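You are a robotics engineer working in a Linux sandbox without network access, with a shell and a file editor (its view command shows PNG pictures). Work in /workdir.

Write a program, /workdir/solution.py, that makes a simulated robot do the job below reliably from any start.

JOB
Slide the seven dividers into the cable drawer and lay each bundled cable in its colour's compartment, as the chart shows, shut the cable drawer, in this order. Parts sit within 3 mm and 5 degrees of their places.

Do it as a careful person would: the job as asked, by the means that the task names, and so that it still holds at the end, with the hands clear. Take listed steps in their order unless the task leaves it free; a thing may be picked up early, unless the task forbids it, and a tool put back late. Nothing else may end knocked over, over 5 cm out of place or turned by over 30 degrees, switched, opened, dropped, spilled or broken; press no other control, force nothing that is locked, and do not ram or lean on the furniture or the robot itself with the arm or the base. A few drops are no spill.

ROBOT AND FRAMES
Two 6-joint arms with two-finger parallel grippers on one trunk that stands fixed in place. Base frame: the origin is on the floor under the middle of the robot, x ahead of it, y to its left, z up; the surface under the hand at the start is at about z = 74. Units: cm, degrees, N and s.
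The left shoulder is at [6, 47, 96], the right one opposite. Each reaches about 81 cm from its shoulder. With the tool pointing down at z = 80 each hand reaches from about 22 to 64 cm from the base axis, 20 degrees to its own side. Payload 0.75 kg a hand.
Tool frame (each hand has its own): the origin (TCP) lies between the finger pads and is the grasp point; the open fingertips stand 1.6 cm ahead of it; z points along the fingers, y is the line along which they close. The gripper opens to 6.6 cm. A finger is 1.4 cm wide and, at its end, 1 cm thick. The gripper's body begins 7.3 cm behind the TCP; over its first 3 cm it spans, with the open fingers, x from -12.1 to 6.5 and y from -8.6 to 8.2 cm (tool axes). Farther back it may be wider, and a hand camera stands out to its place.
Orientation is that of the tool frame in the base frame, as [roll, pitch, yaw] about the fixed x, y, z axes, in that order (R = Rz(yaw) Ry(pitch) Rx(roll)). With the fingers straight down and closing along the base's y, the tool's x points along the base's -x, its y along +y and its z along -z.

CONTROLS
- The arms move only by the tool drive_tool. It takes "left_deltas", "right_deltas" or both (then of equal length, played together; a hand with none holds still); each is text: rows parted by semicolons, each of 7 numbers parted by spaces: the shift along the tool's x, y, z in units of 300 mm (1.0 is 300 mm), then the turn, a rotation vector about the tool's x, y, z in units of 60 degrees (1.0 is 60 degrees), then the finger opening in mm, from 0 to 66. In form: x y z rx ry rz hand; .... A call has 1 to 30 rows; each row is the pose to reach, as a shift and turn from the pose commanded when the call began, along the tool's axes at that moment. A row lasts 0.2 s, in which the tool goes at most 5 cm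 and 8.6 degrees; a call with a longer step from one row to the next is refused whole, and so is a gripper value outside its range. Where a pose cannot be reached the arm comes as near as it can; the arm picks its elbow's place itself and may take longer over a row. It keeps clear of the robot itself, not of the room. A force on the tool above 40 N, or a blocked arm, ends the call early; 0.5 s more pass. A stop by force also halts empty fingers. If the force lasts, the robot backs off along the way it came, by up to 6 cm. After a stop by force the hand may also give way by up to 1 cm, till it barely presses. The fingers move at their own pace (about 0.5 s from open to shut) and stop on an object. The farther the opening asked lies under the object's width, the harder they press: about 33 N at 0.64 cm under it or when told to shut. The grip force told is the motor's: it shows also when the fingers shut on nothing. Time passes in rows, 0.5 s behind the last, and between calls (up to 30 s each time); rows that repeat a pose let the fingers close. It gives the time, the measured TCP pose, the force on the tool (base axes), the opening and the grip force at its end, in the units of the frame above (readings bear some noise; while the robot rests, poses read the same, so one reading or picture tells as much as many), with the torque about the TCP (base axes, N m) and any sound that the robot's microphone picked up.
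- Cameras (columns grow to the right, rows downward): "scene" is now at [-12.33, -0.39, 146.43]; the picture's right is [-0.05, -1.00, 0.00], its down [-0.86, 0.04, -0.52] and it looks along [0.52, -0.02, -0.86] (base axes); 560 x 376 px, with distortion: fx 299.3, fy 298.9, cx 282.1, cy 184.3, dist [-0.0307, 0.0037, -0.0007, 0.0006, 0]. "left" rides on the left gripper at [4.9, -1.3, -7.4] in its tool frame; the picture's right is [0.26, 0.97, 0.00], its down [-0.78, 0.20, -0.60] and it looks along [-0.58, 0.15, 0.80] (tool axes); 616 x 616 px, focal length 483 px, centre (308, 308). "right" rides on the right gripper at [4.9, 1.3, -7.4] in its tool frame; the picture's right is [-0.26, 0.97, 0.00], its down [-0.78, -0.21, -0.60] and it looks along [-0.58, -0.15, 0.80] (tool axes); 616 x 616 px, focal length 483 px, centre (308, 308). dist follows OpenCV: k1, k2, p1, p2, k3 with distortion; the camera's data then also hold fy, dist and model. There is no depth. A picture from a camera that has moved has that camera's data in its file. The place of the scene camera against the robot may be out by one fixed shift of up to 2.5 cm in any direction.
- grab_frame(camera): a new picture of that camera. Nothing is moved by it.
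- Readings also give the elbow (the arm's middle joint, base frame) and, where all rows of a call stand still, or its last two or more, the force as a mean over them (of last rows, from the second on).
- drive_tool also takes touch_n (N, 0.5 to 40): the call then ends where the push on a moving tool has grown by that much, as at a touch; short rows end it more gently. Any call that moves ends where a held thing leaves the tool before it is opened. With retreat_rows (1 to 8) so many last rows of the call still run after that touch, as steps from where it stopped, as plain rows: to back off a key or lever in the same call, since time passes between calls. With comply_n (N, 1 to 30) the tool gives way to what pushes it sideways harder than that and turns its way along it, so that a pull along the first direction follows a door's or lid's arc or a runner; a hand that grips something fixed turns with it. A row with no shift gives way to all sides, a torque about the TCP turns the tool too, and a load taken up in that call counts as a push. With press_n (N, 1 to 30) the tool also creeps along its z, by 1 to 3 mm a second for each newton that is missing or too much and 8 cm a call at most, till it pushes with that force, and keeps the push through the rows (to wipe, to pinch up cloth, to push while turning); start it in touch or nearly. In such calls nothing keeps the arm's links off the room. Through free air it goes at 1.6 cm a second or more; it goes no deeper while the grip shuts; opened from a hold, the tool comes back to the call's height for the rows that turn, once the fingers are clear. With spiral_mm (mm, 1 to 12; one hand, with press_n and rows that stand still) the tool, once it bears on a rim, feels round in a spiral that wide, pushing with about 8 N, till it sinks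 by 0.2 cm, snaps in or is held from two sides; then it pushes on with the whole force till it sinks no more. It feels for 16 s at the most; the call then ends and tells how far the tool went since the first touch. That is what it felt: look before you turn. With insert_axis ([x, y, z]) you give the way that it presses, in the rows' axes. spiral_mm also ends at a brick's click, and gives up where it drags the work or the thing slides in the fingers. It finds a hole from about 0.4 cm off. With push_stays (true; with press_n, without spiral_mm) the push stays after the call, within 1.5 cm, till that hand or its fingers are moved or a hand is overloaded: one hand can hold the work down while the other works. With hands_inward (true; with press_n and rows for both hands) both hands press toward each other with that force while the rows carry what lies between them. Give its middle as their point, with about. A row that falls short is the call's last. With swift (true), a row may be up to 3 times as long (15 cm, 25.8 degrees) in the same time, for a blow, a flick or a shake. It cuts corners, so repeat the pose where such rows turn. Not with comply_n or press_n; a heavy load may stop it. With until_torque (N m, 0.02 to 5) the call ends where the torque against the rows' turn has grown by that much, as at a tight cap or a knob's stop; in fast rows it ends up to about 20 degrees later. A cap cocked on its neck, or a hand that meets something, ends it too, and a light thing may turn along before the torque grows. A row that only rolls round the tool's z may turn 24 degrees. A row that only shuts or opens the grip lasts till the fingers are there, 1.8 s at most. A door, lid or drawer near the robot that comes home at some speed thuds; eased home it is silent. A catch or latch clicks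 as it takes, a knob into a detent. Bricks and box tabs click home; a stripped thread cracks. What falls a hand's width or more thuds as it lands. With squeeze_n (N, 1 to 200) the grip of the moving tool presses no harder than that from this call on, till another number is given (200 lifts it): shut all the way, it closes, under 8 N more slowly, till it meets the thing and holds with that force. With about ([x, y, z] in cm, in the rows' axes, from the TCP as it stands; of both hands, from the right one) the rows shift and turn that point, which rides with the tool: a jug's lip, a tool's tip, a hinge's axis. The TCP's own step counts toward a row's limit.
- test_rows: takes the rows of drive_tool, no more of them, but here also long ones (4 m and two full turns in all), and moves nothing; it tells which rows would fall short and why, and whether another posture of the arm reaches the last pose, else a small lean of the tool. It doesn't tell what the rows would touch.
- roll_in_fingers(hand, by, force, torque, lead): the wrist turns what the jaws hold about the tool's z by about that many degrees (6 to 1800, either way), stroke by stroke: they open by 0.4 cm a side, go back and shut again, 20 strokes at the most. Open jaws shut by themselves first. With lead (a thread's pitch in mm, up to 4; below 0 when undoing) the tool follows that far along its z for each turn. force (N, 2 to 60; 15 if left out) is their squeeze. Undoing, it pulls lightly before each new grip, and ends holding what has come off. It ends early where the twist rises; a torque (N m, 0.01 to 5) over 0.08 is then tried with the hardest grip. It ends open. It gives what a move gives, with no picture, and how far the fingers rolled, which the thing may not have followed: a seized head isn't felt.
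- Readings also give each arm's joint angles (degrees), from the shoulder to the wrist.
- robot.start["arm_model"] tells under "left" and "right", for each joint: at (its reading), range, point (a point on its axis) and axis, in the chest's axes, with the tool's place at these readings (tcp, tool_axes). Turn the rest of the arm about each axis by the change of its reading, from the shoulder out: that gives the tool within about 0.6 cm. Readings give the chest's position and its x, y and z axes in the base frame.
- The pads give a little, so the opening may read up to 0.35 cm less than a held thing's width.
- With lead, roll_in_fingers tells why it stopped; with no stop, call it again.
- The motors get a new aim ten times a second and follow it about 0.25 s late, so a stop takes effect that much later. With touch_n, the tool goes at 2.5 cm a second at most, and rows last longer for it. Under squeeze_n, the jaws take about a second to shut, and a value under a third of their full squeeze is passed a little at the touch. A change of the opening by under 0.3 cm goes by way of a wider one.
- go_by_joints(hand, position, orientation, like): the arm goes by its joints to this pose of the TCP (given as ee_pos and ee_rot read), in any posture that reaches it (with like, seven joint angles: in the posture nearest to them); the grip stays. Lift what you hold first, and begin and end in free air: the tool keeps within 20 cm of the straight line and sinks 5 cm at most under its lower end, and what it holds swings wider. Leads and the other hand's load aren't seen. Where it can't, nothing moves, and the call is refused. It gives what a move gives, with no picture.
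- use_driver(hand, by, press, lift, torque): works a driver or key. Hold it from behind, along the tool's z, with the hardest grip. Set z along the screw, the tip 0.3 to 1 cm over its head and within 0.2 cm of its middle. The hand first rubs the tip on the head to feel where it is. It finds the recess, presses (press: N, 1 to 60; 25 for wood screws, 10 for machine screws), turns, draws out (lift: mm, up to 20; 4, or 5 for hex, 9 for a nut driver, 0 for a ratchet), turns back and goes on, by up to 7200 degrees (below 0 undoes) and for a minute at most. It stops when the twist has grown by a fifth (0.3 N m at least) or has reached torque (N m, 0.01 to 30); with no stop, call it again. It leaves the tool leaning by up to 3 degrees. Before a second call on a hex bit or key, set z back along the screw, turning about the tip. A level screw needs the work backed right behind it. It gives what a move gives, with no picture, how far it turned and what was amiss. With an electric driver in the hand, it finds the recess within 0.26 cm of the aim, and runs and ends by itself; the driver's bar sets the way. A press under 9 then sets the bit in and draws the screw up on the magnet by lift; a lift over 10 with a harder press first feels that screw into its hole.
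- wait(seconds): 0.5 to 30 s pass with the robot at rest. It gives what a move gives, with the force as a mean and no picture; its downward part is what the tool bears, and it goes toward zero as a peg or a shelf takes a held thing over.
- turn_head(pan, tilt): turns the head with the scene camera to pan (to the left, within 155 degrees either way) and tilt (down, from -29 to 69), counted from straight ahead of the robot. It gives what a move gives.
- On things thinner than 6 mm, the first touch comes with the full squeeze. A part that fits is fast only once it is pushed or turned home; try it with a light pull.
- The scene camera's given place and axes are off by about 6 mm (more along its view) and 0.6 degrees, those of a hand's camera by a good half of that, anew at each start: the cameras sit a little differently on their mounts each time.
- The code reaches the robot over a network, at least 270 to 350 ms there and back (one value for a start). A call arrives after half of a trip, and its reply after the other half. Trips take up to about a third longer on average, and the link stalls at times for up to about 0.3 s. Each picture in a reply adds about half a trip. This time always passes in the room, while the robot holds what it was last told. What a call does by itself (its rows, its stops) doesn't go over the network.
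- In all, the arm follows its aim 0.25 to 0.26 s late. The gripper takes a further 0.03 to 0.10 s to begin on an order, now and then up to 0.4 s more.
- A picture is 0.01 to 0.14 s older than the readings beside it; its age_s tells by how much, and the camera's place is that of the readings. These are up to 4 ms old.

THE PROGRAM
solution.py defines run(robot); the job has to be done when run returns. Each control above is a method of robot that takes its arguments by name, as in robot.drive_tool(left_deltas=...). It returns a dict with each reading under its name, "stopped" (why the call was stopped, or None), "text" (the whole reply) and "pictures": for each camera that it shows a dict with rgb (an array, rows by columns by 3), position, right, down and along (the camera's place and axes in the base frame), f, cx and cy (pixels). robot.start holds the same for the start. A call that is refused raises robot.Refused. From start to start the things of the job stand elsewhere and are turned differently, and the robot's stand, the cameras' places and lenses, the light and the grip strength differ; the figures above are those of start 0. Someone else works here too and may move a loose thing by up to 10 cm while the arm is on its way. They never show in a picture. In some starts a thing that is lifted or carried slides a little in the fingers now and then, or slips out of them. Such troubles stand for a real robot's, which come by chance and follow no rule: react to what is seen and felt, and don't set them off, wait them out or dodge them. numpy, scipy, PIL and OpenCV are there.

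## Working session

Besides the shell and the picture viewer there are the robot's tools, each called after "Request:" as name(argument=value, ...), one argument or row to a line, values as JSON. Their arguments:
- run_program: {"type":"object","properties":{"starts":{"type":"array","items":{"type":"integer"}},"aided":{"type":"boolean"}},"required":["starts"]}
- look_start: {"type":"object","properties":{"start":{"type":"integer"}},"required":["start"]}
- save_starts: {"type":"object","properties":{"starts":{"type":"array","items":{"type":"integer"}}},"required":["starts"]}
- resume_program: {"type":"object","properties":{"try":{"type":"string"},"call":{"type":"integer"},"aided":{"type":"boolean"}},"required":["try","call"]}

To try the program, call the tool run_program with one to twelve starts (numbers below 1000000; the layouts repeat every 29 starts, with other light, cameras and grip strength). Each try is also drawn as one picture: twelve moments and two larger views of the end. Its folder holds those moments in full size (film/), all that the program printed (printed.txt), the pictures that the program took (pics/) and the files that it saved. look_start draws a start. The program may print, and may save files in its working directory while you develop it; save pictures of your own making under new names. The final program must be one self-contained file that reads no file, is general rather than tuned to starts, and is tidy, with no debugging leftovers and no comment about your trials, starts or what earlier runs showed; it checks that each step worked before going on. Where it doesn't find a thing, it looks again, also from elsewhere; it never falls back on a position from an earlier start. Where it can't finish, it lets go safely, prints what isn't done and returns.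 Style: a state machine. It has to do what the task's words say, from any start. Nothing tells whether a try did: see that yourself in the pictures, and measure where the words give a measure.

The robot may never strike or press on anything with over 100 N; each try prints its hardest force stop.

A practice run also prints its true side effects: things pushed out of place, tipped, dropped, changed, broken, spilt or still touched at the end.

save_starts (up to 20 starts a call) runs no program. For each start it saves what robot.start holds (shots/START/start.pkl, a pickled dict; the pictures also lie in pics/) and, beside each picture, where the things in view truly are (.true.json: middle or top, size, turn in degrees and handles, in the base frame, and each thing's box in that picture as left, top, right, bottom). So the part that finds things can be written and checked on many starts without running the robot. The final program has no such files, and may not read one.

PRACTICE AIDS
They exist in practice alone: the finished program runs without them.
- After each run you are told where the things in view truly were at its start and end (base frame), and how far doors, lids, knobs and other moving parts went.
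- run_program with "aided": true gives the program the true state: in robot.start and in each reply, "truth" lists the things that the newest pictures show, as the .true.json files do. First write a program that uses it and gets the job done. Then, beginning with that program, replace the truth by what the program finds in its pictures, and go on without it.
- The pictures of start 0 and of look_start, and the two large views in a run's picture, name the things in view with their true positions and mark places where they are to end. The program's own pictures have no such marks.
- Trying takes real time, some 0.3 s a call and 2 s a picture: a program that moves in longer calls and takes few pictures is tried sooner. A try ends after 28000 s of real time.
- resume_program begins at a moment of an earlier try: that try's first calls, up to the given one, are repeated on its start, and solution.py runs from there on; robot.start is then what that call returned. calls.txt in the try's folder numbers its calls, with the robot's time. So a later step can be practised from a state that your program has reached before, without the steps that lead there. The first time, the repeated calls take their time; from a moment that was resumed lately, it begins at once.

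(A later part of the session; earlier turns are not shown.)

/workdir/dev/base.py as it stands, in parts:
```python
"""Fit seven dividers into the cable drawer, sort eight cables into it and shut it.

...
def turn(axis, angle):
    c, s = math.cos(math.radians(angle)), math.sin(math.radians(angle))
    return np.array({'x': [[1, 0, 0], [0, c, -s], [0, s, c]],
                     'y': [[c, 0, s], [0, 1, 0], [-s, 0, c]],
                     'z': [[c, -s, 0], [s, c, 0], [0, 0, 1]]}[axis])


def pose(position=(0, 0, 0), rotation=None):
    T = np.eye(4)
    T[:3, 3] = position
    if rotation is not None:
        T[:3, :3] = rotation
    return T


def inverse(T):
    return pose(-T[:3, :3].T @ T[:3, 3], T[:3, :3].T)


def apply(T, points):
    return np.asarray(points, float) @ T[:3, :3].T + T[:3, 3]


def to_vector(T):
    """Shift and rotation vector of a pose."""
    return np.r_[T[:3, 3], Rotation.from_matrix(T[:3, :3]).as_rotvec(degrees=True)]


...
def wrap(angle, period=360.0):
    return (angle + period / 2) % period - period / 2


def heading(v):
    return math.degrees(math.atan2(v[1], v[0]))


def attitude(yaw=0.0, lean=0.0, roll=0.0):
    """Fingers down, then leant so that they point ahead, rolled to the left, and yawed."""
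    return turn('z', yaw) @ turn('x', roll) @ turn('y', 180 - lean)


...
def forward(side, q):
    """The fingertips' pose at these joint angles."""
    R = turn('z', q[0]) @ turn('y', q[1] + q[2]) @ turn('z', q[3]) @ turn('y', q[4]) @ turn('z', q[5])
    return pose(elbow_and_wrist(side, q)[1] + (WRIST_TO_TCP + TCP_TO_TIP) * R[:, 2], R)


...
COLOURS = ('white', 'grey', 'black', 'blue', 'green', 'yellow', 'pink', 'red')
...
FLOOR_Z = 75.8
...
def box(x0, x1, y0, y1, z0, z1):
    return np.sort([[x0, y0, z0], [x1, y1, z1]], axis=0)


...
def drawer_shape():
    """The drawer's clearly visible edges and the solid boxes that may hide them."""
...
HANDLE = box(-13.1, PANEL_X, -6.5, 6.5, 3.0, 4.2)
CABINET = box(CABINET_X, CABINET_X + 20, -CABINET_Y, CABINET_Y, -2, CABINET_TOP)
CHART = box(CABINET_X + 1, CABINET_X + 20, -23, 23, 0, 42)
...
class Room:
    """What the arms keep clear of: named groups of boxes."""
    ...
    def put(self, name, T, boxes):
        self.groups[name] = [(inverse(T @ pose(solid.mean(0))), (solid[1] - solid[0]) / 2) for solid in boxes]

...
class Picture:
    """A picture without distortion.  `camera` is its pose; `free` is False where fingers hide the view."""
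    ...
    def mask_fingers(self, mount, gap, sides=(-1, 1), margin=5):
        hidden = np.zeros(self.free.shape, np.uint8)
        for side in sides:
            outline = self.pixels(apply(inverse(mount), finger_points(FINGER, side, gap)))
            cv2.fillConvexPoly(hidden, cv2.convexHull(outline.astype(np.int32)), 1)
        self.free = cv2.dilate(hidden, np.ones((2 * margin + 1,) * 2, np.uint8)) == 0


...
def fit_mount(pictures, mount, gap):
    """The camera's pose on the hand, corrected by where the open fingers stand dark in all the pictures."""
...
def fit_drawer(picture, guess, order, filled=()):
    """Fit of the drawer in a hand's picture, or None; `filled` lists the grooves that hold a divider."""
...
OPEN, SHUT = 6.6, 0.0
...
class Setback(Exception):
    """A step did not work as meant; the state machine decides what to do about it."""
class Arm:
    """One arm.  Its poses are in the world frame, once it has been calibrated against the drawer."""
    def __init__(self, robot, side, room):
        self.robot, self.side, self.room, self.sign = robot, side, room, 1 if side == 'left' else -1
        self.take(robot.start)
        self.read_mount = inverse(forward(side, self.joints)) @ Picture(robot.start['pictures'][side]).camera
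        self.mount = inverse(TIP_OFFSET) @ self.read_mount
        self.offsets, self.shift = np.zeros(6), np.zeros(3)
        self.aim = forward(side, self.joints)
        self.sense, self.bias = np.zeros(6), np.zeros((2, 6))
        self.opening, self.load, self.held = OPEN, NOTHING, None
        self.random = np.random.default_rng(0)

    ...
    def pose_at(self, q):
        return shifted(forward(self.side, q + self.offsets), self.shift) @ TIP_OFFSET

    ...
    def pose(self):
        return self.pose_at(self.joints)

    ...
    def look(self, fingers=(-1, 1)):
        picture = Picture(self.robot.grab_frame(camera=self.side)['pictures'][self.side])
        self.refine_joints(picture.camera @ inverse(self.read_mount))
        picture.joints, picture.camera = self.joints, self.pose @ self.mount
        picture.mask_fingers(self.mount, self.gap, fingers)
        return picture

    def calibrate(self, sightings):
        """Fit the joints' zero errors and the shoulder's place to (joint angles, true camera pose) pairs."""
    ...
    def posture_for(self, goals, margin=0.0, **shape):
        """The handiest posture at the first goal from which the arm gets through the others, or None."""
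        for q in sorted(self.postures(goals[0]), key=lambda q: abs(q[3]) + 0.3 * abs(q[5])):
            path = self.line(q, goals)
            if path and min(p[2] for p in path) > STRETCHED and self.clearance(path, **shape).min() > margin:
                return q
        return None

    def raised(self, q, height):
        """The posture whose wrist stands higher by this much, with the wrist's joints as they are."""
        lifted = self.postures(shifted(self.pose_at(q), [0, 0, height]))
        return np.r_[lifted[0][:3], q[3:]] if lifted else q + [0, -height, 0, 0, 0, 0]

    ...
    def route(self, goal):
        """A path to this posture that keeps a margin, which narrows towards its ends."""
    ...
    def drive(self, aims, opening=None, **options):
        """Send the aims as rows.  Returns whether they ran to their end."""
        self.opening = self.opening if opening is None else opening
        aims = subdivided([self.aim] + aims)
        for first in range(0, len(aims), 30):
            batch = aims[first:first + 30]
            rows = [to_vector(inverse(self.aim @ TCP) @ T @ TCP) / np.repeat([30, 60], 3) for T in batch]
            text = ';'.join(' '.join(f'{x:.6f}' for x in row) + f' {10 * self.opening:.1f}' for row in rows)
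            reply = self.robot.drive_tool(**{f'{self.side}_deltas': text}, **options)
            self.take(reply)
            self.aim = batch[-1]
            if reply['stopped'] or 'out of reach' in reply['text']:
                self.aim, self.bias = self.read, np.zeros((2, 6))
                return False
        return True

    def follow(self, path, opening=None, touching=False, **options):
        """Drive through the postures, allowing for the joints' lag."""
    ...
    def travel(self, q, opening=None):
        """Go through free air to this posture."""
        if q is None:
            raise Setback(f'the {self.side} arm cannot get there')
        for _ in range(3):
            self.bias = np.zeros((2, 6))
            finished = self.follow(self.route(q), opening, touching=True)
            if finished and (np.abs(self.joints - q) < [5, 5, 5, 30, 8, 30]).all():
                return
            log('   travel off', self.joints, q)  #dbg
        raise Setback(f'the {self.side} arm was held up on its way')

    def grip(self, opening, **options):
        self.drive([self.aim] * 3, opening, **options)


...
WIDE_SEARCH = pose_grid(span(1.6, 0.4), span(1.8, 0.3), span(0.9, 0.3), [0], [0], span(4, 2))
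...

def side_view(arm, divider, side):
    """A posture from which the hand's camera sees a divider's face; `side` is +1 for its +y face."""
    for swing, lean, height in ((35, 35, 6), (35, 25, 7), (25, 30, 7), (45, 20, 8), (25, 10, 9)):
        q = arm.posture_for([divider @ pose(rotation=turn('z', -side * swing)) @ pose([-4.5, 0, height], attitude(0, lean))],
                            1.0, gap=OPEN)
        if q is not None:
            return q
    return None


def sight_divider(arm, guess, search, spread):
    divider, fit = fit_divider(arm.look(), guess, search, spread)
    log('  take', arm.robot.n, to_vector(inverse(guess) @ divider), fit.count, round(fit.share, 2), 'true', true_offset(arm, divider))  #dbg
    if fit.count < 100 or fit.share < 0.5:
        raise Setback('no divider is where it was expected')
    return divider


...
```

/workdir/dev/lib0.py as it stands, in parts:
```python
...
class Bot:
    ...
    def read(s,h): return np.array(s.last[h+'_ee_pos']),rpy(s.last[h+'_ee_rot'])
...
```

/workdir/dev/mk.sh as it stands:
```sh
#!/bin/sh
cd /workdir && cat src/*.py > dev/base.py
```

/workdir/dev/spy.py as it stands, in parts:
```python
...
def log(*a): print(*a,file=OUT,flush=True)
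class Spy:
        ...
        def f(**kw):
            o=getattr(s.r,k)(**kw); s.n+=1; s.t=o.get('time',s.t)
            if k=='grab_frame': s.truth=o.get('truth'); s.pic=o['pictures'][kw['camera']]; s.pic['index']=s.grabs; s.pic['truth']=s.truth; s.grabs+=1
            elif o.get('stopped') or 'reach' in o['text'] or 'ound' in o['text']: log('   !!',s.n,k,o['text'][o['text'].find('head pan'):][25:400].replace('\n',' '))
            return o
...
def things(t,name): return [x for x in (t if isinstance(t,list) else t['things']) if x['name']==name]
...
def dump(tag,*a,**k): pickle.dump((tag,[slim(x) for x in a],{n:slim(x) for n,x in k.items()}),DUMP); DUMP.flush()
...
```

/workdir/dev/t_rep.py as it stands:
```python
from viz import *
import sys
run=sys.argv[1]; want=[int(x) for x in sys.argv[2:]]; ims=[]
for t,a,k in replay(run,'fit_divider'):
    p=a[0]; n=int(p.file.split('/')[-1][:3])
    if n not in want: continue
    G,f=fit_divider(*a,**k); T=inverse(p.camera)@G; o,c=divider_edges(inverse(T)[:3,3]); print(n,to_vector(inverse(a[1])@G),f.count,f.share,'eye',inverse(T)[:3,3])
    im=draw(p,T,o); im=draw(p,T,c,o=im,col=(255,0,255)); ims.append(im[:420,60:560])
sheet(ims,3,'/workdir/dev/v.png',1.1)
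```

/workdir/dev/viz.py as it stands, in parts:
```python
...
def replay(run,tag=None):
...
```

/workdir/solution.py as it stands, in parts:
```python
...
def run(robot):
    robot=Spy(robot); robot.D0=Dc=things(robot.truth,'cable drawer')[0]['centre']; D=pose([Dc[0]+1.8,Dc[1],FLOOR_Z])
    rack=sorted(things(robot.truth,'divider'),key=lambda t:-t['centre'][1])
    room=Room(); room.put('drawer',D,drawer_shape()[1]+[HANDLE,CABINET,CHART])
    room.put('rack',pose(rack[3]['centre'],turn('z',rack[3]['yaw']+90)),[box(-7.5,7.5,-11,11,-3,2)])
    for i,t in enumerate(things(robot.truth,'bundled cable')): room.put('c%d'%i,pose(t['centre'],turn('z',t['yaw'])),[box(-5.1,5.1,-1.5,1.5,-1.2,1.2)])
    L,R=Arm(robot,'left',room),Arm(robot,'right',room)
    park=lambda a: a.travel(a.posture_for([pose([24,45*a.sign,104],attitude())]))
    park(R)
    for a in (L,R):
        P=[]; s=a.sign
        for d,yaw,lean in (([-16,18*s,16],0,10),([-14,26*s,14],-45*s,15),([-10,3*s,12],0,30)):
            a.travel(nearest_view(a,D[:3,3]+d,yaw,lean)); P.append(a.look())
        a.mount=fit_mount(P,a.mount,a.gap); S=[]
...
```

View /workdir/dev/m.png

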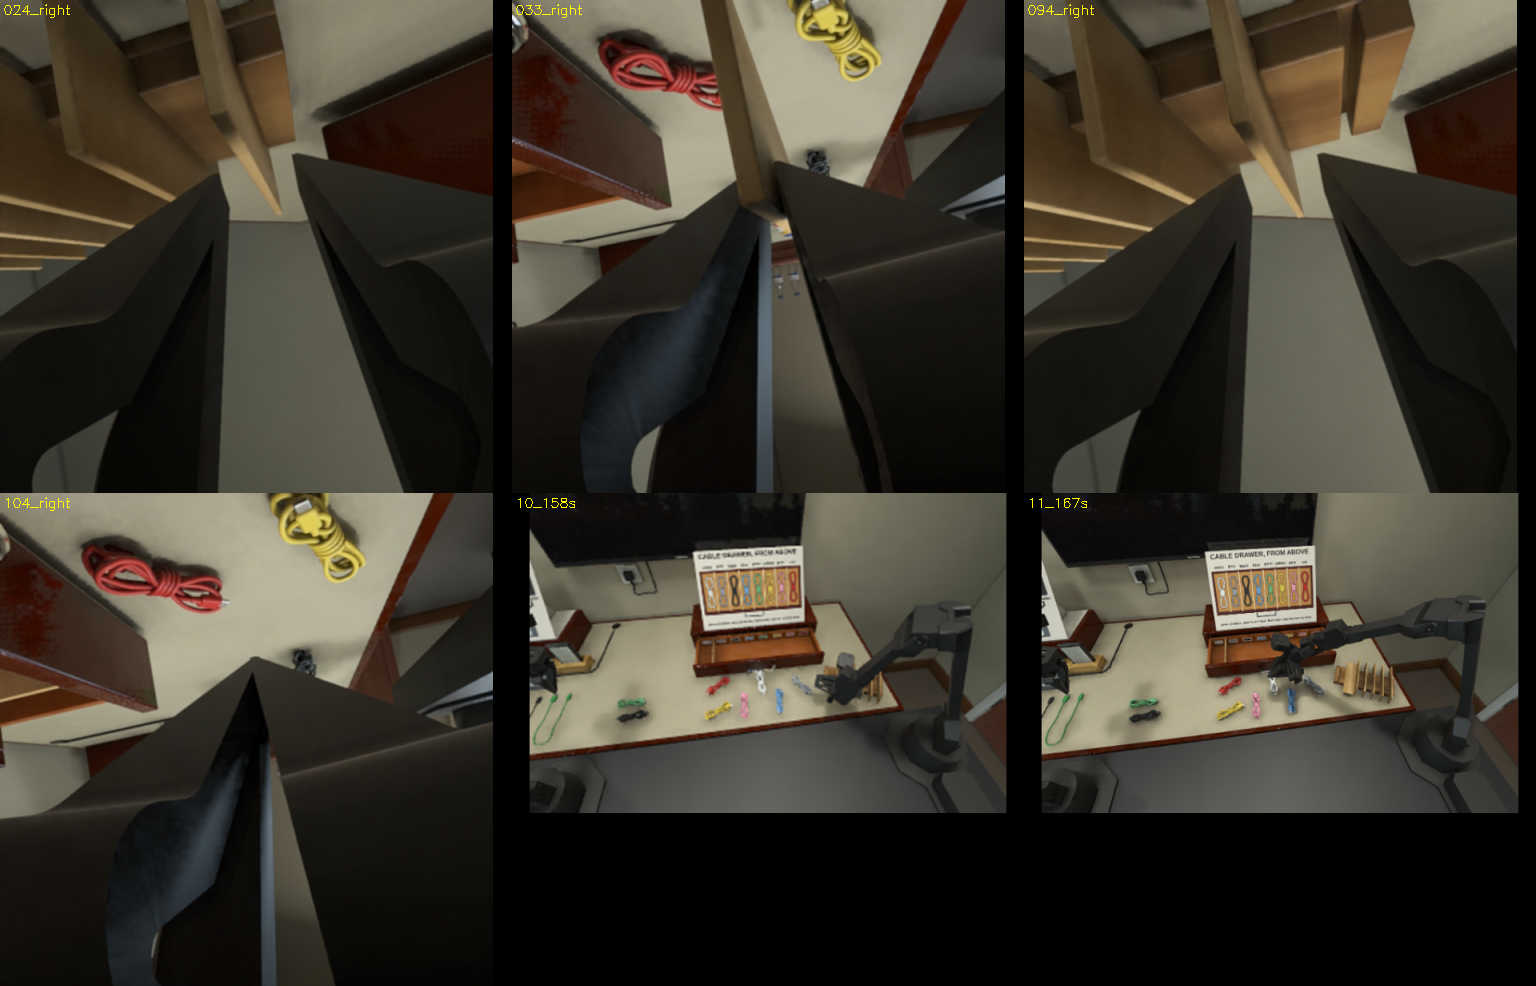

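```bash
cd /workdir/dev; cat > t_fol.py <<'EOF'
from viz import *
import sys
for t,a,k in replay(sys.argv[1],'follow'):
    side,path,start,end,sense,bias,touch,fin,aim=a
    if side!=sys.argv[2]: continue
    print('T' if touch else ' ',len(path),'move',np.clip(path[-1]-start,-9.99,9.99),'err',end-path[-1],'q-aim',end-aim[0])
EOF
python t_fol.py 015_start17 left | tail -26;  python t_rep.py 015_start3 21
```

```text
T 5 move [ 4.82 -6.06  9.99  8.23 -9.99  1.86] err [ 0.12 -0.77 -0.28 -0.26  0.14 -0.14] q-aim [-0.03  1.   -0.27 -0.43  0.32 -0.21]
T 9 move [ 9.99 -9.66  9.99 -9.99 -9.99  9.99] err [ 0.11 -0.83 -0.26 -0.2  -0.2   0.  ] q-aim [-0.04  0.75 -0.25 -0.09  0.08 -0.07]
T 11 move [-9.99  9.99 -9.99  9.99  9.99 -9.99] err [-0.34 -0.59 -0.82  0.41  0.13  0.14] q-aim [-0.19 -0.12 -0.09  0.07  0.11  0.21]
T 21 move [ 9.99 -9.99  9.99 -9.99  9.99  9.99] err [ 0.27 -1.49  0.65 -0.6  -0.36 -0.02] q-aim [ 0.12 -0.77  0.66 -0.51 -0.48 -0.09]
T 17 move [-9.99  9.99 -9.99  8.9  -9.99 -4.56] err [-0.36 -0.71 -0.39  0.9  -0.08 -0.88] q-aim [-0.21 -0.51  0.34  0.77  0.37 -0.81]
T 14 move [ 9.99  9.08 -4.7  -9.99  9.7   9.99] err [ 0.2  -0.89 -0.15 -0.1  -0.11 -0.27] q-aim [ 0.05 -0.64 -0.14  0.17 -0.12 -0.34]
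  6 move [-1.74  4.26 -1.39 -1.   -2.72  0.9 ] err [ 0.01 -0.81 -0.47  0.11  0.12 -0.24] q-aim [ 0.16 -0.54  0.26  0.38  0.37 -0.31]
  1 move [-0.01  0.81  0.47 -0.11 -0.12  0.24] err [ 0.   -0.38 -0.27 -0.6  -0.3   0.52] q-aim [ 0.16 -0.47 -0.26 -0.31 -0.02  0.39]
  1 move [-0.    0.38  0.27  0.6   0.3  -0.52] err [-0.01 -0.38  0.18 -0.3  -0.27  0.2 ] q-aim [ 0.14 -0.7   0.03 -0.24 -0.29  0.27]
T 22 move [ 0.22  9.77 -9.99  9.99  8.28 -9.99] err [ 0.13 -0.89 -0.31 -0.18 -0.06 -0.11] q-aim [-0.02 -0.56  0.42 -0.51 -0.12 -0.04]
  5 move [ 1.02  3.09 -1.3   0.45 -1.39  0.65] err [-0.02 -0.88 -0.24  0.42 -0.11 -0.35] q-aim [-0.17 -0.53  0.49  0.11  0.1  -0.42]
  6 move [ 0.    2.4   0.82  1.9  -1.32 -2.36] err [ 0.09 -0.78  0.24  0.44 -0.4  -0.46] q-aim [-0.07 -0.79  0.25  0.23 -0.24 -0.39]
  2 move [ 0.19  0.72 -0.3  -1.28  0.06  1.16] err [ 0.05 -0.26 -0.07 -0.06 -0.19  0.05] q-aim [-0.05 -0.63  0.52 -0.17 -0.12 -0.11]
  1 move [-0.01  0.38 -0.28 -0.39  0.49  0.36] err [ 0.06 -0.1  -0.02 -0.23 -0.41  0.37] q-aim [-0.01 -0.62  0.52 -0.35 -0.48  0.22]
  1 move [-0.04  0.25 -0.33  0.03  0.68 -0.08] err [ 0.09 -0.17  0.16 -0.04 -0.61  0.19] q-aim [ 0.06 -0.75  0.69 -0.22 -0.77  0.13]
  1 move [-0.08  0.23 -0.28  0.09  0.73 -0.14] err [-0.03  0.45 -0.75 -0.6   0.59  0.5 ] q-aim [ 0.12 -0.23 -0.13 -0.79  0.27  0.49]
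  1 move [ 0.12 -0.51  0.99  0.88 -0.89 -0.66] err [-0.1  -0.66 -0.5  -0.37 -0.03 -0.02] q-aim [-0.08  1.29 -0.35 -0.46 -0.01 -0.07]
  2 move [ 0.04  0.77  0.28  0.6   0.22 -0.14] err [ 0.01 -0.22  0.22 -0.08  0.18 -0.22] q-aim [-0.03 -0.63  0.07 -0.27  0.01 -0.27]
  1 move [ 0.12  0.24 -0.28 -0.16 -0.39  0.61] err [-0.06 -0.03  0.15  0.16  0.36 -0.53] q-aim [-0.09 -0.58  0.42 -0.18  0.38 -0.42]
  1 move [ 0.03  0.1  -0.4  -0.25 -0.07  0.62] err [ 0.01  0.07  0.11  0.12  0.04 -0.22] q-aim [-0.06 -0.49  0.47 -0.18  0.15 -0.23]
  1 move [ 0.04  0.   -0.37 -0.53  0.07  0.62] err [-0.04  0.15 -0.13  0.31  0.07 -0.17] q-aim [-0.1  -0.37  0.3   0.04  0.19 -0.25]
T 10 move [-0.26  1.92  1.21  2.92 -1.92 -4.12] err [ 0.16 -0.24 -0.37 -0.04  0.04  0.42] q-aim [ 0.29 -0.67 -0.39 -0.24  0.15  0.32]
T 8 move [-0.01  3.45 -0.05  3.21 -1.8  -3.93] err [ 0.1  -0.31 -0.07 -0.34 -0.07  0.28] q-aim [ 0.24 -0.73 -0.08 -0.53  0.01  0.17]
  3 move [-1.8  -7.72  3.28 -4.45  3.91  4.25] err [-0.15 -0.52 -0.24  0.04  0.16 -0.28] q-aim [-0.01  1.02 -0.25 -0.15  0.01 -0.39]
T 5 move [ 7.73 -6.37 -1.25 -9.99  9.99  9.99] err [ 0.17 -1.13 -0.07 -0.24 -0.61  0.01] q-aim [ 0.02  0.69  0.66 -0.26 -0.61 -0.06]
T 15 move [ 9.99 -9.99  9.99 -9.99  9.99  9.99] err [ 1.68 -0.89  0.41 -0.9  -0.44  1.58] q-aim [ 1.53 -0.17  0.42 -0.81 -0.56  1.51]
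21 [-1.05  0.17  0.08 -1.87 -2.79  2.46] 271 0.754874651810585 eye [-7.62  8.66 11.82]
```

View /workdir/dev/v.png

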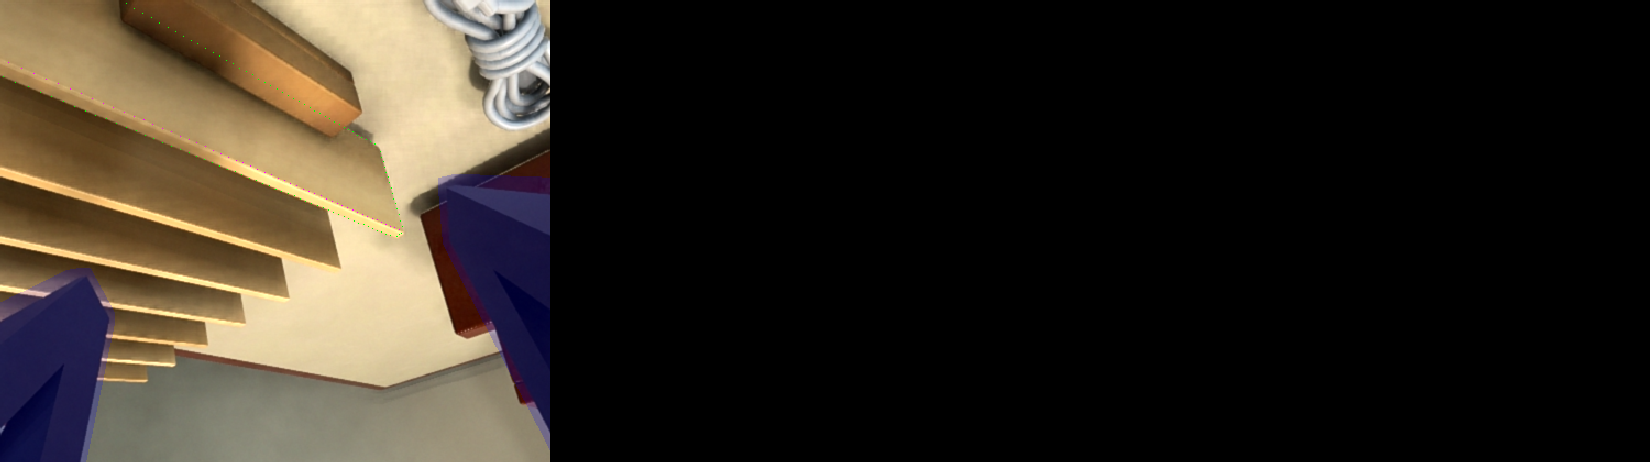

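Request:
look_start(
  start=17,
)

```text
time: 0.0
left_ee_pos: [34.63, 6.5, 102.16]
left_ee_rot: [179.3, -0.5, 179.7]
left_force: [0.6, -0.8, 0.5]
left_torque: [0.03, -0.01, 0.03]
left_finger_gap: 6.58
left_grip_force: 0.0
left_joint angles: [54.7, 29.8, 0.0, 54.4, 0.0, 96.8, 54.4]
left_elbow: [17.56, 30.67, 118.91]
right_ee_pos: [40.23, -37.07, 103.61]
right_ee_rot: [-179.6, -0.8, -179.9]
right_force: [-0.2, -0.9, -0.7]
right_torque: [-0.01, -0.06, 0.03]
right_finger_gap: 6.62
right_grip_force: 0.1
right_joint angles: [16.2, 0.2, 0.0, 94.3, -0.1, 86.4, 16.1]
right_elbow: [11.55, -45.42, 125.78]
chest position: [-0.0, 0.0, 95.99]
chest axes: [[1.0, 0.0, 0.0], [0.0, 1.0, 0.0], [0.0, 0.0, 1.0]]
head pan, tilt: [-8.5, 47.2]
pictures: runs/016_start17/pics/000_scene.png, runs/016_start17/pics/000_right.png, runs/016_start17/pics/000_left.png
```

View /workdir/runs/014_start0/film.png

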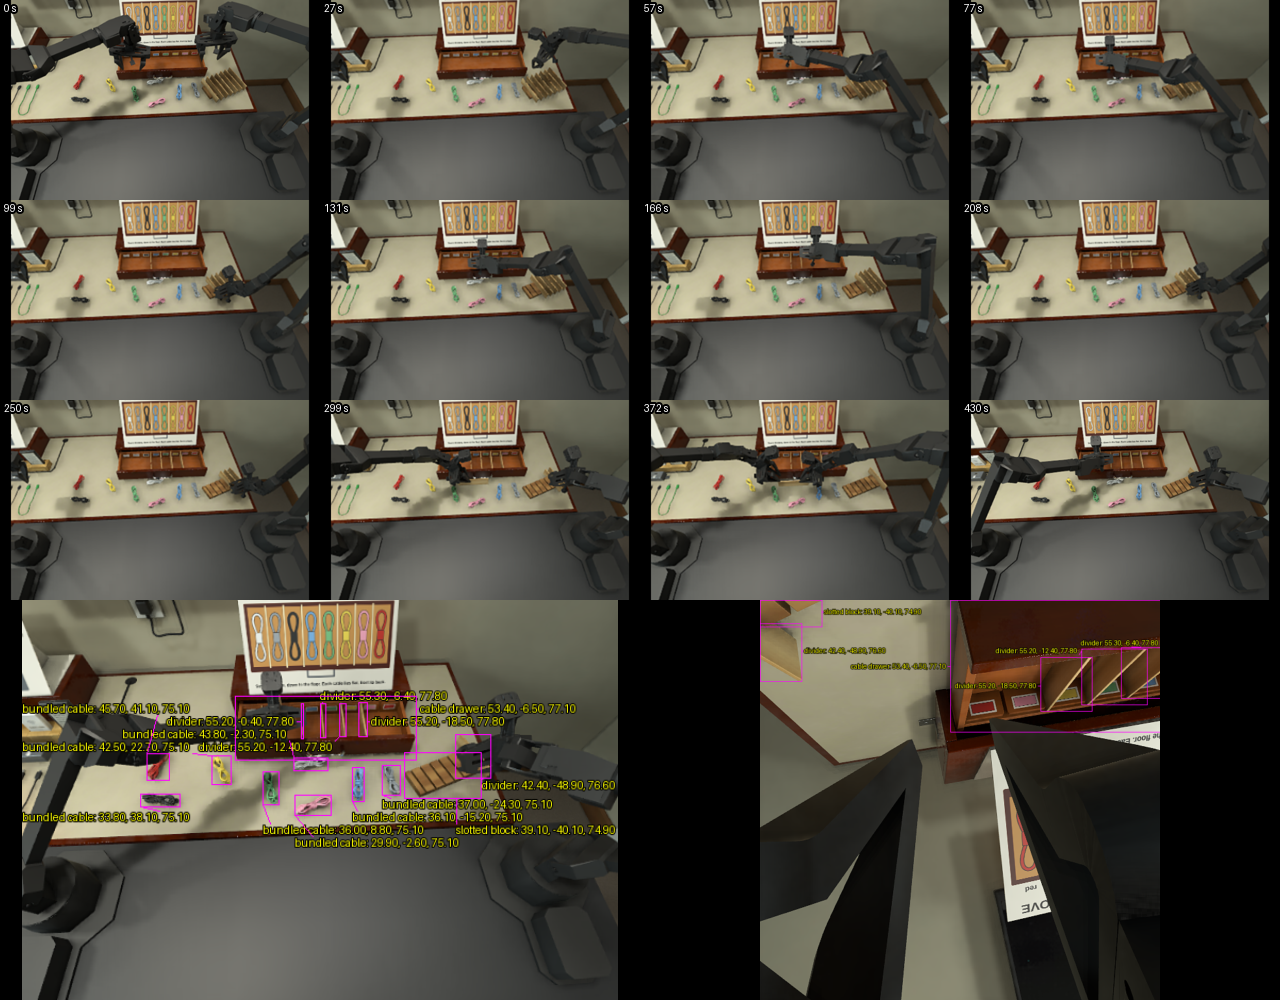

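```bash
cd /workdir; python - <<'EOF'
s=open('src/g_arm.py').read()
s=s.replace('''        self.read_mount = inverse(forward(side, self.joints)) @ Picture(robot.start['pictures'][side]).camera
''','''        first = robot.start.get('pictures', {}).get(side) or robot.grab_frame(camera=side)['pictures'][side]
        self.read_mount = inverse(forward(side, self.joints)) @ Picture(first).camera
''')
s=s.replace('''    def raised(self, q, height):''','''    def viewpoint(self, target, angles, distance=24.0):
        """A posture, at the first (yaw, lean) that is free, with the target in sight clear of the fingers."""
        for yaw, lean in angles:
            R = attitude(yaw, lean)
            q = self.posture_for([pose(target - R @ apply(self.mount, np.array([0, -0.25, 1]) * distance), R)], 2.0, gap=OPEN)
            if q is not None:
                return q
        return None

    def raised(self, q, height):''')
s=s.replace('''            self.bias = np.zeros((2, 6))
            finished = self.follow(self.route(q), opening, touching=True)
''','''            finished = self.follow(self.route(q) + [q], opening)
            if self.dropped():
                raise Setback(f'the {self.side} hand lost what it carried')
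''')
s=s.replace("self.aim, self.bias = self.read, np.zeros((2, 6))","self.aim = self.read")
s=s.replace('''    def grip(self''','''    def dropped(self):
        return len(self.load) > 0 and self.gap < 0.1

    def grip(self''')
open('src/g_arm.py','w').write(s)
s=open('src/h_dividers.py').read()
a=s.index('def side_view'); b=s.index('def sight_divider')
s=s[:a]+'''def side_view(arm, divider, side):
    """A posture from which the hand's camera sees a divider's face; `side` is +1 for its +y face."""
    facing = heading(divider[:3, 0]) - 11 * arm.sign
    angles = [(facing - side * swing, lean) for lean in (30, 20, 10) for swing in (35, 25, 50, 65)]
    return arm.viewpoint(apply(divider, [-1, 0, 0]), angles)


'''+s[b:]
open('src/h_dividers.py','w').write(s)
EOF
cat > dev/x_data2.py <<'EOF'
def run(robot):
    robot=Spy(robot); robot.D0=Dc=things(robot.truth,'cable drawer')[0]['centre']; D=pose([Dc[0]+1.8,Dc[1],FLOOR_Z])
    room=Room(); room.put('drawer',D,drawer_shape()[1]+[HANDLE,CABINET,CHART]); room.put('all',np.eye(4),[box(20,70,-70,70,0,79)])
    L,R=Arm(robot,'left',room),Arm(robot,'right',room)
    park=lambda a: a.travel(a.posture_for([pose([22,45*a.sign,104],attitude())]))
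    park(R); park(L); robot.turn_head(pan=0,tilt=50); dump('scene',Picture(robot.grab_frame(camera='scene')['pictures']['scene'])); T0=robot.truth
    rack=sorted(things(T0,'divider'),key=lambda t:-t['centre'][1])
    for a in (L,R):
        P=[]; s=a.sign
        for d,angles,dist in (([0,18*s,2],[(y*s,l) for l in (12,20,30) for y in (-10,-25,-40)],28),([2,14*s,2],[(y*s,l) for l in (22,30,40) for y in (-55,-45)],28),([2,6*s,2],[(y*s,l) for y in (0,-12,-24,-36,-48) for l in (30,40)],24)):
            a.travel(a.viewpoint(D[:3,3]+d,angles,dist)); P.append(a.look())
        a.mount=fit_mount(P,a.mount,a.gap); S=[]
        for p in P:
            p.mask_fingers(a.mount,a.gap); f=fit_drawer(p,inverse(a.pose_at(p.joints)@a.mount)@D,COLOURS)
            if f: S.append((p.joints,D@inverse(f.T)))
        a.calibrate(S); log('cal',len(S),a.offsets,a.shift,a.mount[:3,3],np.abs([to_vector(inverse(a.pose_at(q)@a.mount)@c) for q,c in S]).max(0))
        for i,t in enumerate(things(T0,'bundled cable')):
            if t['centre'][1]*s>0:
                y=wrap(t['yaw']+45*s,180)-45*s
                q=a.viewpoint(np.array(t['centre']),[(y+d,l) for d in (0,20,-20,180,40,-40) for l in (10,0,20)],22)
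                if q is not None: a.travel(q); dump('cable',a.look(),i,t,D)
        if a is R:
            G=pose(rack[0]['centre'],turn('z',rack[0]['yaw']+90)); a.travel(side_view(a,G,1))
            try: sight_divider(a,G,WIDE_SEARCH,[2,2,.4,.7,.5,4])
            except Setback as e: log(e)
        park(a)
EOF
sh dev/mk.sh; cat dev/base.py dev/spy.py dev/x_data2.py > solution.py
```

```text
(no output)
```

Request:
run_program(
  starts=[30,33,42,46,68,73],
  aided=true,
)

```text
start 30: the program ran to its end; ended at 88 s after 36 calls; force stops 0; side effects: none; picture: runs/017_start30/film.png
truly, at the start (base frame, cm): divider middle [40.6, -40.8, 76.6], turned -114.0 degrees; divider middle [39.4, -43.6, 76.6], turned -114.0 degrees; divider middle [38.1, -46.4, 76.6], turned -114.0 degrees; divider middle [36.9, -49.3, 76.6], turned -114.0 degrees; divider middle [35.6, -52.1, 76.6], turned -114.0 degrees; divider middle [34.4, -54.9, 76.6], turned -114.0 degrees; divider middle [33.1, -57.8, 76.6], turned -114.0 degrees; bundled cable middle [31.6, -6.9, 75.1], turned -160.0 degrees; bundled cable middle [34.1, -33.4, 75.1], turned 179.0 degrees; bundled cable middle [39.0, 34.7, 75.1], turned -146.0 degrees; bundled cable middle [28.8, -16.8, 75.1], turned -90.0 degrees; bundled cable middle [43.7, -5.5, 75.1], turned -101.0 degrees; bundled cable middle [34.8, 21.2, 75.1], turned -93.0 degrees; bundled cable middle [37.7, -15.0, 75.1], turned -173.0 degrees; bundled cable middle [27.4, 7.4, 75.1], turned 71.0 degrees; cable drawer middle [53.4, -16.5, 77.1], slid to 17.0 (shut 0.0, open 17.0)
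truly, at the end (base frame, cm): divider middle [40.6, -40.8, 76.6], turned -114.0 degrees; divider middle [39.4, -43.6, 76.6], turned -114.0 degrees; divider middle [38.1, -46.4, 76.6], turned -114.0 degrees; divider middle [36.9, -49.3, 76.6], turned -114.0 degrees; divider middle [35.6, -52.1, 76.6], turned -114.0 degrees; divider middle [34.4, -54.9, 76.6], turned -114.0 degrees; divider middle [33.1, -57.8, 76.6], turned -114.0 degrees; bundled cable middle [31.6, -6.9, 75.1], turned -160.0 degrees; bundled cable middle [34.1, -33.4, 75.1], turned 179.0 degrees; bundled cable middle [39.0, 34.7, 75.1], turned -146.0 degrees; bundled cable middle [28.8, -16.8, 75.1], turned -90.0 degrees; bundled cable middle [43.7, -5.5, 75.1], turned -101.0 degrees; bundled cable middle [34.8, 21.2, 75.1], turned -93.0 degrees; bundled cable middle [37.7, -15.0, 75.1], turned -173.0 degrees; bundled cable middle [27.4, 7.4, 75.1], turned 71.0 degrees; cable drawer middle [53.4, -16.5, 77.1], slid to 17.0 (shut 0.0, open 17.0)
truly, parts that move: cable drawer slides from 0 (shut) to 170 (open) mm: 170 at the start, 170 to 170 on the way, 170 at the end

start 33: the program ran to its end; ended at 95 s after 37 calls; force stops 0; side effects: none; picture: runs/017_start33/film.png
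truly, at the start (base frame, cm): divider middle [36.8, -29.1, 76.6], turned -83.0 degrees; divider middle [37.2, -32.2, 76.6], turned -83.0 degrees; divider middle [37.6, -35.2, 76.6], turned -83.0 degrees; divider middle [37.9, -38.3, 76.6], turned -83.0 degrees; divider middle [38.3, -41.4, 76.6], turned -83.0 degrees; divider middle [38.7, -44.5, 76.6], turned -83.0 degrees; divider middle [39.0, -47.6, 76.6], turned -83.0 degrees; bundled cable middle [44.4, -12.8, 75.1], turned 176.0 degrees; bundled cable middle [49.3, -25.7, 75.1], turned 94.0 degrees; bundled cable middle [45.3, 37.5, 75.1], turned -130.0 degrees; bundled cable middle [36.5, -21.9, 75.1], turned 172.0 degrees; bundled cable middle [38.4, 12.3, 75.1], turned 44.0 degrees; bundled cable middle [35.3, 24.0, 75.1], turned -1.0 degrees; bundled cable middle [38.8, -4.4, 75.1], turned -163.0 degrees; bundled cable middle [49.5, 7.6, 75.1], turned 91.0 degrees; cable drawer middle [58.4, -11.5, 77.1], slid to 17.0 (shut 0.0, open 17.0)
truly, at the end (base frame, cm): divider middle [36.8, -29.1, 76.6], turned -83.0 degrees; divider middle [37.2, -32.2, 76.6], turned -83.0 degrees; divider middle [37.6, -35.2, 76.6], turned -83.0 degrees; divider middle [37.9, -38.3, 76.6], turned -83.0 degrees; divider middle [38.3, -41.4, 76.6], turned -83.0 degrees; divider middle [38.7, -44.5, 76.6], turned -83.0 degrees; divider middle [39.0, -47.6, 76.6], turned -83.0 degrees; bundled cable middle [44.4, -12.8, 75.1], turned 176.0 degrees; bundled cable middle [49.3, -25.7, 75.1], turned 94.0 degrees; bundled cable middle [45.3, 37.5, 75.1], turned -130.0 degrees; bundled cable middle [36.5, -21.9, 75.1], turned 172.0 degrees; bundled cable middle [38.4, 12.3, 75.1], turned 44.0 degrees; bundled cable middle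 [35.3, 24.0, 75.1], turned -1.0 degrees; bundled cable middle [38.8, -4.4, 75.1], turned -163.0 degrees; bundled cable middle [49.5, 7.6, 75.1], turned 91.0 degrees; cable drawer middle [58.4, -11.5, 77.1], slid to 17.0 (shut 0.0, open 17.0)
truly, parts that move: cable drawer slides from 0 (shut) to 170 (open) mm: 170 at the start, 170 to 170 on the way, 170 at the end

start 42: the program ran to its end; ended at 84 s after 36 calls; force stops 0; side effects: none; picture: runs/017_start42/film.png
truly, at the start (base frame, cm): divider middle [42.4, -36.9, 76.6], turned -85.0 degrees; divider middle [42.7, -39.9, 76.6], turned -85.0 degrees; divider middle [43.0, -43.0, 76.6], turned -85.0 degrees; divider middle [43.3, -46.1, 76.6], turned -85.0 degrees; divider middle [43.6, -49.2, 76.6], turned -85.0 degrees; divider middle [43.9, -52.3, 76.6], turned -85.0 degrees; divider middle [44.2, -55.4, 76.6], turned -85.0 degrees; bundled cable middle [41.5, -6.9, 75.1], turned -60.0 degrees; bundled cable middle [42.5, -28.8, 75.1], turned -21.0 degrees; bundled cable middle [41.8, 35.7, 75.1], turned -169.0 degrees; bundled cable middle [34.8, -19.0, 75.1], turned -8.0 degrees; bundled cable middle [30.1, 7.2, 75.1], turned 82.0 degrees; bundled cable middle [51.2, 26.1, 75.1], turned -22.0 degrees; bundled cable middle [36.9, 5.4, 75.1], turned -80.0 degrees; bundled cable middle [47.5, 10.4, 75.1], turned 101.0 degrees; cable drawer middle [58.4, -11.5, 77.1], slid to 17.0 (shut 0.0, open 17.0)
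truly, at the end (base frame, cm): divider middle [42.4, -36.9, 76.6], turned -85.0 degrees; divider middle [42.7, -39.9, 76.6], turned -85.0 degrees; divider middle [43.0, -43.0, 76.6], turned -85.0 degrees; divider middle [43.3, -46.1, 76.6], turned -85.0 degrees; divider middle [43.6, -49.2, 76.6], turned -85.0 degrees; divider middle [43.9, -52.3, 76.6], turned -85.0 degrees; divider middle [44.2, -55.4, 76.6], turned -85.0 degrees; bundled cable middle [41.5, -6.9, 75.1], turned -60.0 degrees; bundled cable middle [42.5, -28.8, 75.1], turned -21.0 degrees; bundled cable middle [41.8, 35.7, 75.1], turned -169.0 degrees; bundled cable middle [34.8, -19.0, 75.1], turned -8.0 degrees; bundled cable middle [30.1, 7.2, 75.1], turned 82.0 degrees; bundled cable middle [51.2, 26.1, 75.1], turned -22.0 degrees; bundled cable middle [36.9, 5.4, 75.1], turned -80.0 degrees; bundled cable middle [47.5, 10.4, 75.1], turned 101.0 degrees; cable drawer middle [58.4, -11.5, 77.1], slid to 17.0 (shut 0.0, open 17.0)
truly, parts that move: cable drawer slides from 0 (shut) to 170 (open) mm: 170 at the start, 170 to 170 on the way, 170 at the end

start 46: the program ran to its end; ended at 83 s after 36 calls; force stops 0; side effects: none; picture: runs/017_start46/film.png
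truly, at the start (base frame, cm): divider middle [40.4, -32.1, 76.6], turned -116.0 degrees; divider middle [39.0, -34.9, 76.6], turned -116.0 degrees; divider middle [37.7, -37.7, 76.6], turned -116.0 degrees; divider middle [36.3, -40.5, 76.6], turned -116.0 degrees; divider middle [35.0, -43.3, 76.6], turned -116.0 degrees; divider middle [33.6, -46.0, 76.6], turned -116.0 degrees; divider middle [32.3, -48.8, 76.6], turned -116.0 degrees; bundled cable middle [40.5, -5.7, 75.1], turned -178.0 degrees; bundled cable middle [37.0, -20.6, 75.1], turned -150.0 degrees; bundled cable middle [32.6, 39.0, 75.1], turned -86.0 degrees; bundled cable middle [31.6, -11.3, 75.1], turned -10.0 degrees; bundled cable middle [38.1, 40.7, 75.1], turned 89.0 degrees; bundled cable middle [30.8, 10.1, 75.1], turned 114.0 degrees; bundled cable middle [31.8, 1.2, 75.1], turned 176.0 degrees; bundled cable middle [41.2, 10.1, 75.1], turned -56.0 degrees; cable drawer middle [53.4, -6.5, 77.1], slid to 17.0 (shut 0.0, open 17.0)
truly, at the end (base frame, cm): divider middle [40.4, -32.1, 76.6], turned -116.0 degrees; divider middle [39.0, -34.9, 76.6], turned -116.0 degrees; divider middle [37.7, -37.7, 76.6], turned -116.0 degrees; divider middle [36.3, -40.5, 76.6], turned -116.0 degrees; divider middle [35.0, -43.3, 76.6], turned -116.0 degrees; divider middle [33.6, -46.0, 76.6], turned -116.0 degrees; divider middle [32.3, -48.8, 76.6], turned -116.0 degrees; bundled cable middle [40.5, -5.7, 75.1], turned -178.0 degrees; bundled cable middle [37.0, -20.6, 75.1], turned -150.0 degrees; bundled cable middle [32.6, 39.0, 75.1], turned -86.0 degrees; bundled cable middle [31.6, -11.3, 75.1], turned -10.0 degrees; bundled cable middle [38.1, 40.7, 75.1], turned 89.0 degrees; bundled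 cable middle [30.8, 10.1, 75.1], turned 114.0 degrees; bundled cable middle [31.8, 1.2, 75.1], turned 176.0 degrees; bundled cable middle [41.2, 10.1, 75.1], turned -56.0 degrees; cable drawer middle [53.4, -6.5, 77.1], slid to 17.0 (shut 0.0, open 17.0)
truly, parts that move: cable drawer slides from 0 (shut) to 170 (open) mm: 170 at the start, 170 to 170 on the way, 170 at the end

start 68: the program ran to its end; ended at 82 s after 36 calls; force stops 0; side effects: none; picture: runs/017_start68/film.png
truly, at the start (base frame, cm): divider middle [32.4, -19.3, 76.6], turned -65.0 degrees; divider middle [33.7, -22.1, 76.6], turned -65.0 degrees; divider middle [35.0, -24.9, 76.6], turned -65.0 degrees; divider middle [36.4, -27.7, 76.6], turned -65.0 degrees; divider middle [37.7, -30.5, 76.6], turned -65.0 degrees; divider middle [39.0, -33.3, 76.6], turned -65.0 degrees; divider middle [40.4, -36.1, 76.6], turned -65.0 degrees; bundled cable middle [37.5, 5.5, 75.1], turned -11.0 degrees; bundled cable middle [36.1, -10.1, 75.1], turned -13.0 degrees; bundled cable middle [41.8, 45.7, 75.1], turned 160.0 degrees; bundled cable middle [32.2, -2.8, 75.1], turned 173.0 degrees; bundled cable middle [40.9, 15.9, 75.1], turned 177.0 degrees; bundled cable middle [33.4, 37.5, 75.1], turned -11.0 degrees; bundled cable middle [28.4, 13.8, 75.1], turned 97.0 degrees; bundled cable middle [31.8, 25.5, 75.1], turned 38.0 degrees; cable drawer middle [53.4, 3.5, 77.1], slid to 17.0 (shut 0.0, open 17.0)
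truly, at the end (base frame, cm): divider middle [32.4, -19.3, 76.6], turned -65.0 degrees; divider middle [33.7, -22.1, 76.6], turned -65.0 degrees; divider middle [35.0, -24.9, 76.6], turned -65.0 degrees; divider middle [36.4, -27.7, 76.6], turned -65.0 degrees; divider middle [37.7, -30.5, 76.6], turned -65.0 degrees; divider middle [39.0, -33.3, 76.6], turned -65.0 degrees; divider middle [40.4, -36.1, 76.6], turned -65.0 degrees; bundled cable middle [37.5, 5.5, 75.1], turned -11.0 degrees; bundled cable middle [36.1, -10.1, 75.1], turned -13.0 degrees; bundled cable middle [41.8, 45.7, 75.1], turned 160.0 degrees; bundled cable middle [32.2, -2.8, 75.1], turned 173.0 degrees; bundled cable middle [40.9, 15.9, 75.1], turned 177.0 degrees; bundled cable middle [33.4, 37.5, 75.1], turned -11.0 degrees; bundled cable middle [28.4, 13.8, 75.1], turned 97.0 degrees; bundled cable middle [31.8, 25.5, 75.1], turned 38.0 degrees; cable drawer middle [53.4, 3.5, 77.1], slid to 17.0 (shut 0.0, open 17.0)
truly, parts that move: cable drawer slides from 0 (shut) to 170 (open) mm: 170 at the start, 170 to 170 on the way, 170 at the end

start 73: the program ran to its end; ended at 82 s after 36 calls; force stops 0; side effects: none; picture: runs/017_start73/film.png
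truly, at the start (base frame, cm): divider middle [33.3, -8.2, 76.6], turned -64.0 degrees; divider middle [34.7, -10.9, 76.6], turned -64.0 degrees; divider middle [36.1, -13.7, 76.6], turned -64.0 degrees; divider middle [37.4, -16.5, 76.6], turned -64.0 degrees; divider middle [38.8, -19.3, 76.6], turned -64.0 degrees; divider middle [40.2, -22.0, 76.6], turned -64.0 degrees; divider middle [41.6, -24.8, 76.6], turned -64.0 degrees; bundled cable middle [32.7, 15.2, 75.1], turned -170.0 degrees; bundled cable middle [39.5, 1.6, 75.1], turned 8.0 degrees; bundled cable middle [47.5, 57.4, 75.1], turned 19.0 degrees; bundled cable middle [36.9, 7.8, 75.1], turned 170.0 degrees; bundled cable middle [30.6, 27.2, 75.1], turned 180.0 degrees; bundled cable middle [45.0, 45.4, 75.1], turned 3.0 degrees; bundled cable middle [33.6, 20.6, 75.1], turned 180.0 degrees; bundled cable middle [39.7, 35.8, 75.1], turned 4.0 degrees; cable drawer middle [53.4, 13.5, 77.1], slid to 17.0 (shut 0.0, open 17.0)
truly, at the end (base frame, cm): divider middle [33.3, -8.2, 76.6], turned -64.0 degrees; divider middle [34.7, -10.9, 76.6], turned -64.0 degrees; divider middle [36.1, -13.7, 76.6], turned -64.0 degrees; divider middle [37.4, -16.5, 76.6], turned -64.0 degrees; divider middle [38.8, -19.3, 76.6], turned -64.0 degrees; divider middle [40.2, -22.0, 76.6], turned -64.0 degrees; divider middle [41.6, -24.8, 76.6], turned -64.0 degrees; bundled cable middle [32.7, 15.2, 75.1], turned -170.0 degrees; bundled cable middle [39.5, 1.6, 75.1], turned 8.0 degrees; bundled cable middle [47.5, 57.4, 75.1], turned 19.0 degrees; bundled cable middle [36.9, 7.8, 75.1], turned 170.0 degrees; bundled cable middle [30.6, 27.2, 75.1], turned 180.0 degrees; bundled cable middle [45.0, 45.4, 75.1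], turned 3.0 degrees; bundled cable middle [33.6, 20.6, 75.1], turned 180.0 degrees; bundled cable middle [39.7, 35.8, 75.1], turned 4.0 degrees; cable drawer middle [53.4, 13.5, 77.1], slid to 17.0 (shut 0.0, open 17.0)
truly, parts that move: cable drawer slides from 0 (shut) to 170 (open) mm: 170 at the start, 170 to 170 on the way, 170 at the end
```

```bash
cd /workdir; cat runs/017_*/log.txt | cut -c1-170; ls -l --time-style=full-iso runs/017_*/log.txt runs/017_*/pics/000_scene.png | cut -c30-
```

```text
cal 3 [-0.11 -0.18  0.18 -0.4  -1.44  2.75] [-0.18  0.1  -0.09] [ 3.86 -1.28 -8.3 ] [0.04 0.3  0.13 0.55 0.05 0.05]
cal 3 [ 1.18 -0.03  0.12 -4.15 -1.97  1.21] [-0.46  0.59  0.01] [ 4.99  1.44 -8.93] [0.1  0.16 0.09 0.33 0.2  0.13]
  take 35 [0.06 0.18 0.11 0.02 0.48 0.02] 369 0.78 true [-0.06 -0.18 -0.11 -0.02]
cal 3 [-0.26 -0.23  0.08 -1.69 -1.18  0.73] [ 0.26  0.78 -0.1 ] [ 4.23 -1.2  -8.65] [0.07 1.44 0.65 2.95 0.2  0.2 ]
cal 3 [ 0.12 -0.25 -0.13  1.68 -1.27  2.9 ] [-0.17 -0.56 -0.26] [ 4.3   1.11 -8.63] [0.05 0.07 0.09 0.09 0.23 0.17]
  take 36 [-0.07 -0.44  0.02 -0.66  0.06 -0.53] 376 0.79 true [ 0.06  0.44 -0.01  0.53]
cal 3 [-0.87 -0.16 -0.2   1.72 -2.93  3.14] [-0.85  0.04 -0.18] [ 4.41 -1.19 -8.78] [0.04 0.07 0.03 0.23 0.15 0.13]
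cal 3 [ 0.42 -0.14 -0.18 -0.43  1.71 -0.41] [ 0.52 -0.1  -0.23] [ 4.49  1.44 -9.11] [0.08 0.04 0.06 0.19 0.26 0.12]
  take 35 [-0.17 -0.07 -0.12 -0.11  0.48  0.11] 359 0.76 true [ 0.17  0.07  0.12 -0.11]
cal 3 [-0.42 -0.35  0.24 -0.63  1.36  1.49] [ 1.01  0.35 -0.15] [ 4.62 -1.01 -9.07] [0.03 0.06 0.05 0.23 0.2  0.15]
cal 3 [ 0.23 -0.38  0.13  2.31 -2.49 -0.33] [-0.42 -0.63 -0.09] [ 4.38  1.41 -9.23] [0.07 0.14 0.11 0.17 0.26 0.19]
  take 35 [-0.04 -0.07 -0.02  0.14  0.18  0.09] 360 0.76 true [ 0.04  0.07  0.02 -0.09]
cal 3 [ 0.58 -0.28 -0.14 -4.21 -0.48 -2.27] [ 0.13  0.74 -0.18] [ 4.62 -1.43 -8.94] [0.05 0.03 0.06 0.11 0.05 0.06]
cal 3 [ 1.97  0.47 -0.09 -7.43  1.69 -3.4 ] [ 0.39  0.82 -0.06] [ 4.34  1.43 -9.17] [0.19 0.11 0.09 0.16 0.12 0.03]
  take 35 [-0.72 -1.7   0.77  2.76  2.27 -1.99] 384 0.81 true [ 0.79 -1.39 -0.67  1.93]
cal 3 [-0.29 -0.14  0.2  -0.87  2.85 -0.84] [ 1.29  0.38 -0.08] [ 4.29 -1.29 -8.44] [0.07 0.02 0.1  0.15 0.3  0.19]
cal 3 [ 0.34 -0.08  0.12 -2.11  1.07 -3.18] [ 0.13  0.47 -0.12] [ 4.4   0.76 -8.41] [0.11 0.1  0.06 0.18 0.12 0.17]
  take 35 [ 1.67 -1.47 -2.   -3.52 -1.94  1.53] 357 0.75 true [-1.56  1.38  2.14 -1.59]
14 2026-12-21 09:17:09.432997819 +0000 runs/017_start30/log.txt
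07 1970-01-01 00:00:00.000000000 +0000 runs/017_start30/pics/000_scene.png
20 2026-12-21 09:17:26.844998549 +0000 runs/017_start33/log.txt
86 1970-01-01 00:00:00.000000000 +0000 runs/017_start33/pics/000_scene.png
20 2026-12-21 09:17:10.676997871 +0000 runs/017_start42/log.txt
91 1970-01-01 00:00:00.000000000 +0000 runs/017_start42/pics/000_scene.png
20 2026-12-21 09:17:21.096998308 +0000 runs/017_start46/log.txt
85 1970-01-01 00:00:00.000000000 +0000 runs/017_start46/pics/000_scene.png
20 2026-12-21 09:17:07.304997730 +0000 runs/017_start68/log.txt
45 1970-01-01 00:00:00.000000000 +0000 runs/017_start68/pics/000_scene.png
20 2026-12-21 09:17:06.800997709 +0000 runs/017_start73/log.txt
05 1970-01-01 00:00:00.000000000 +0000 runs/017_start73/pics/000_scene.png
```

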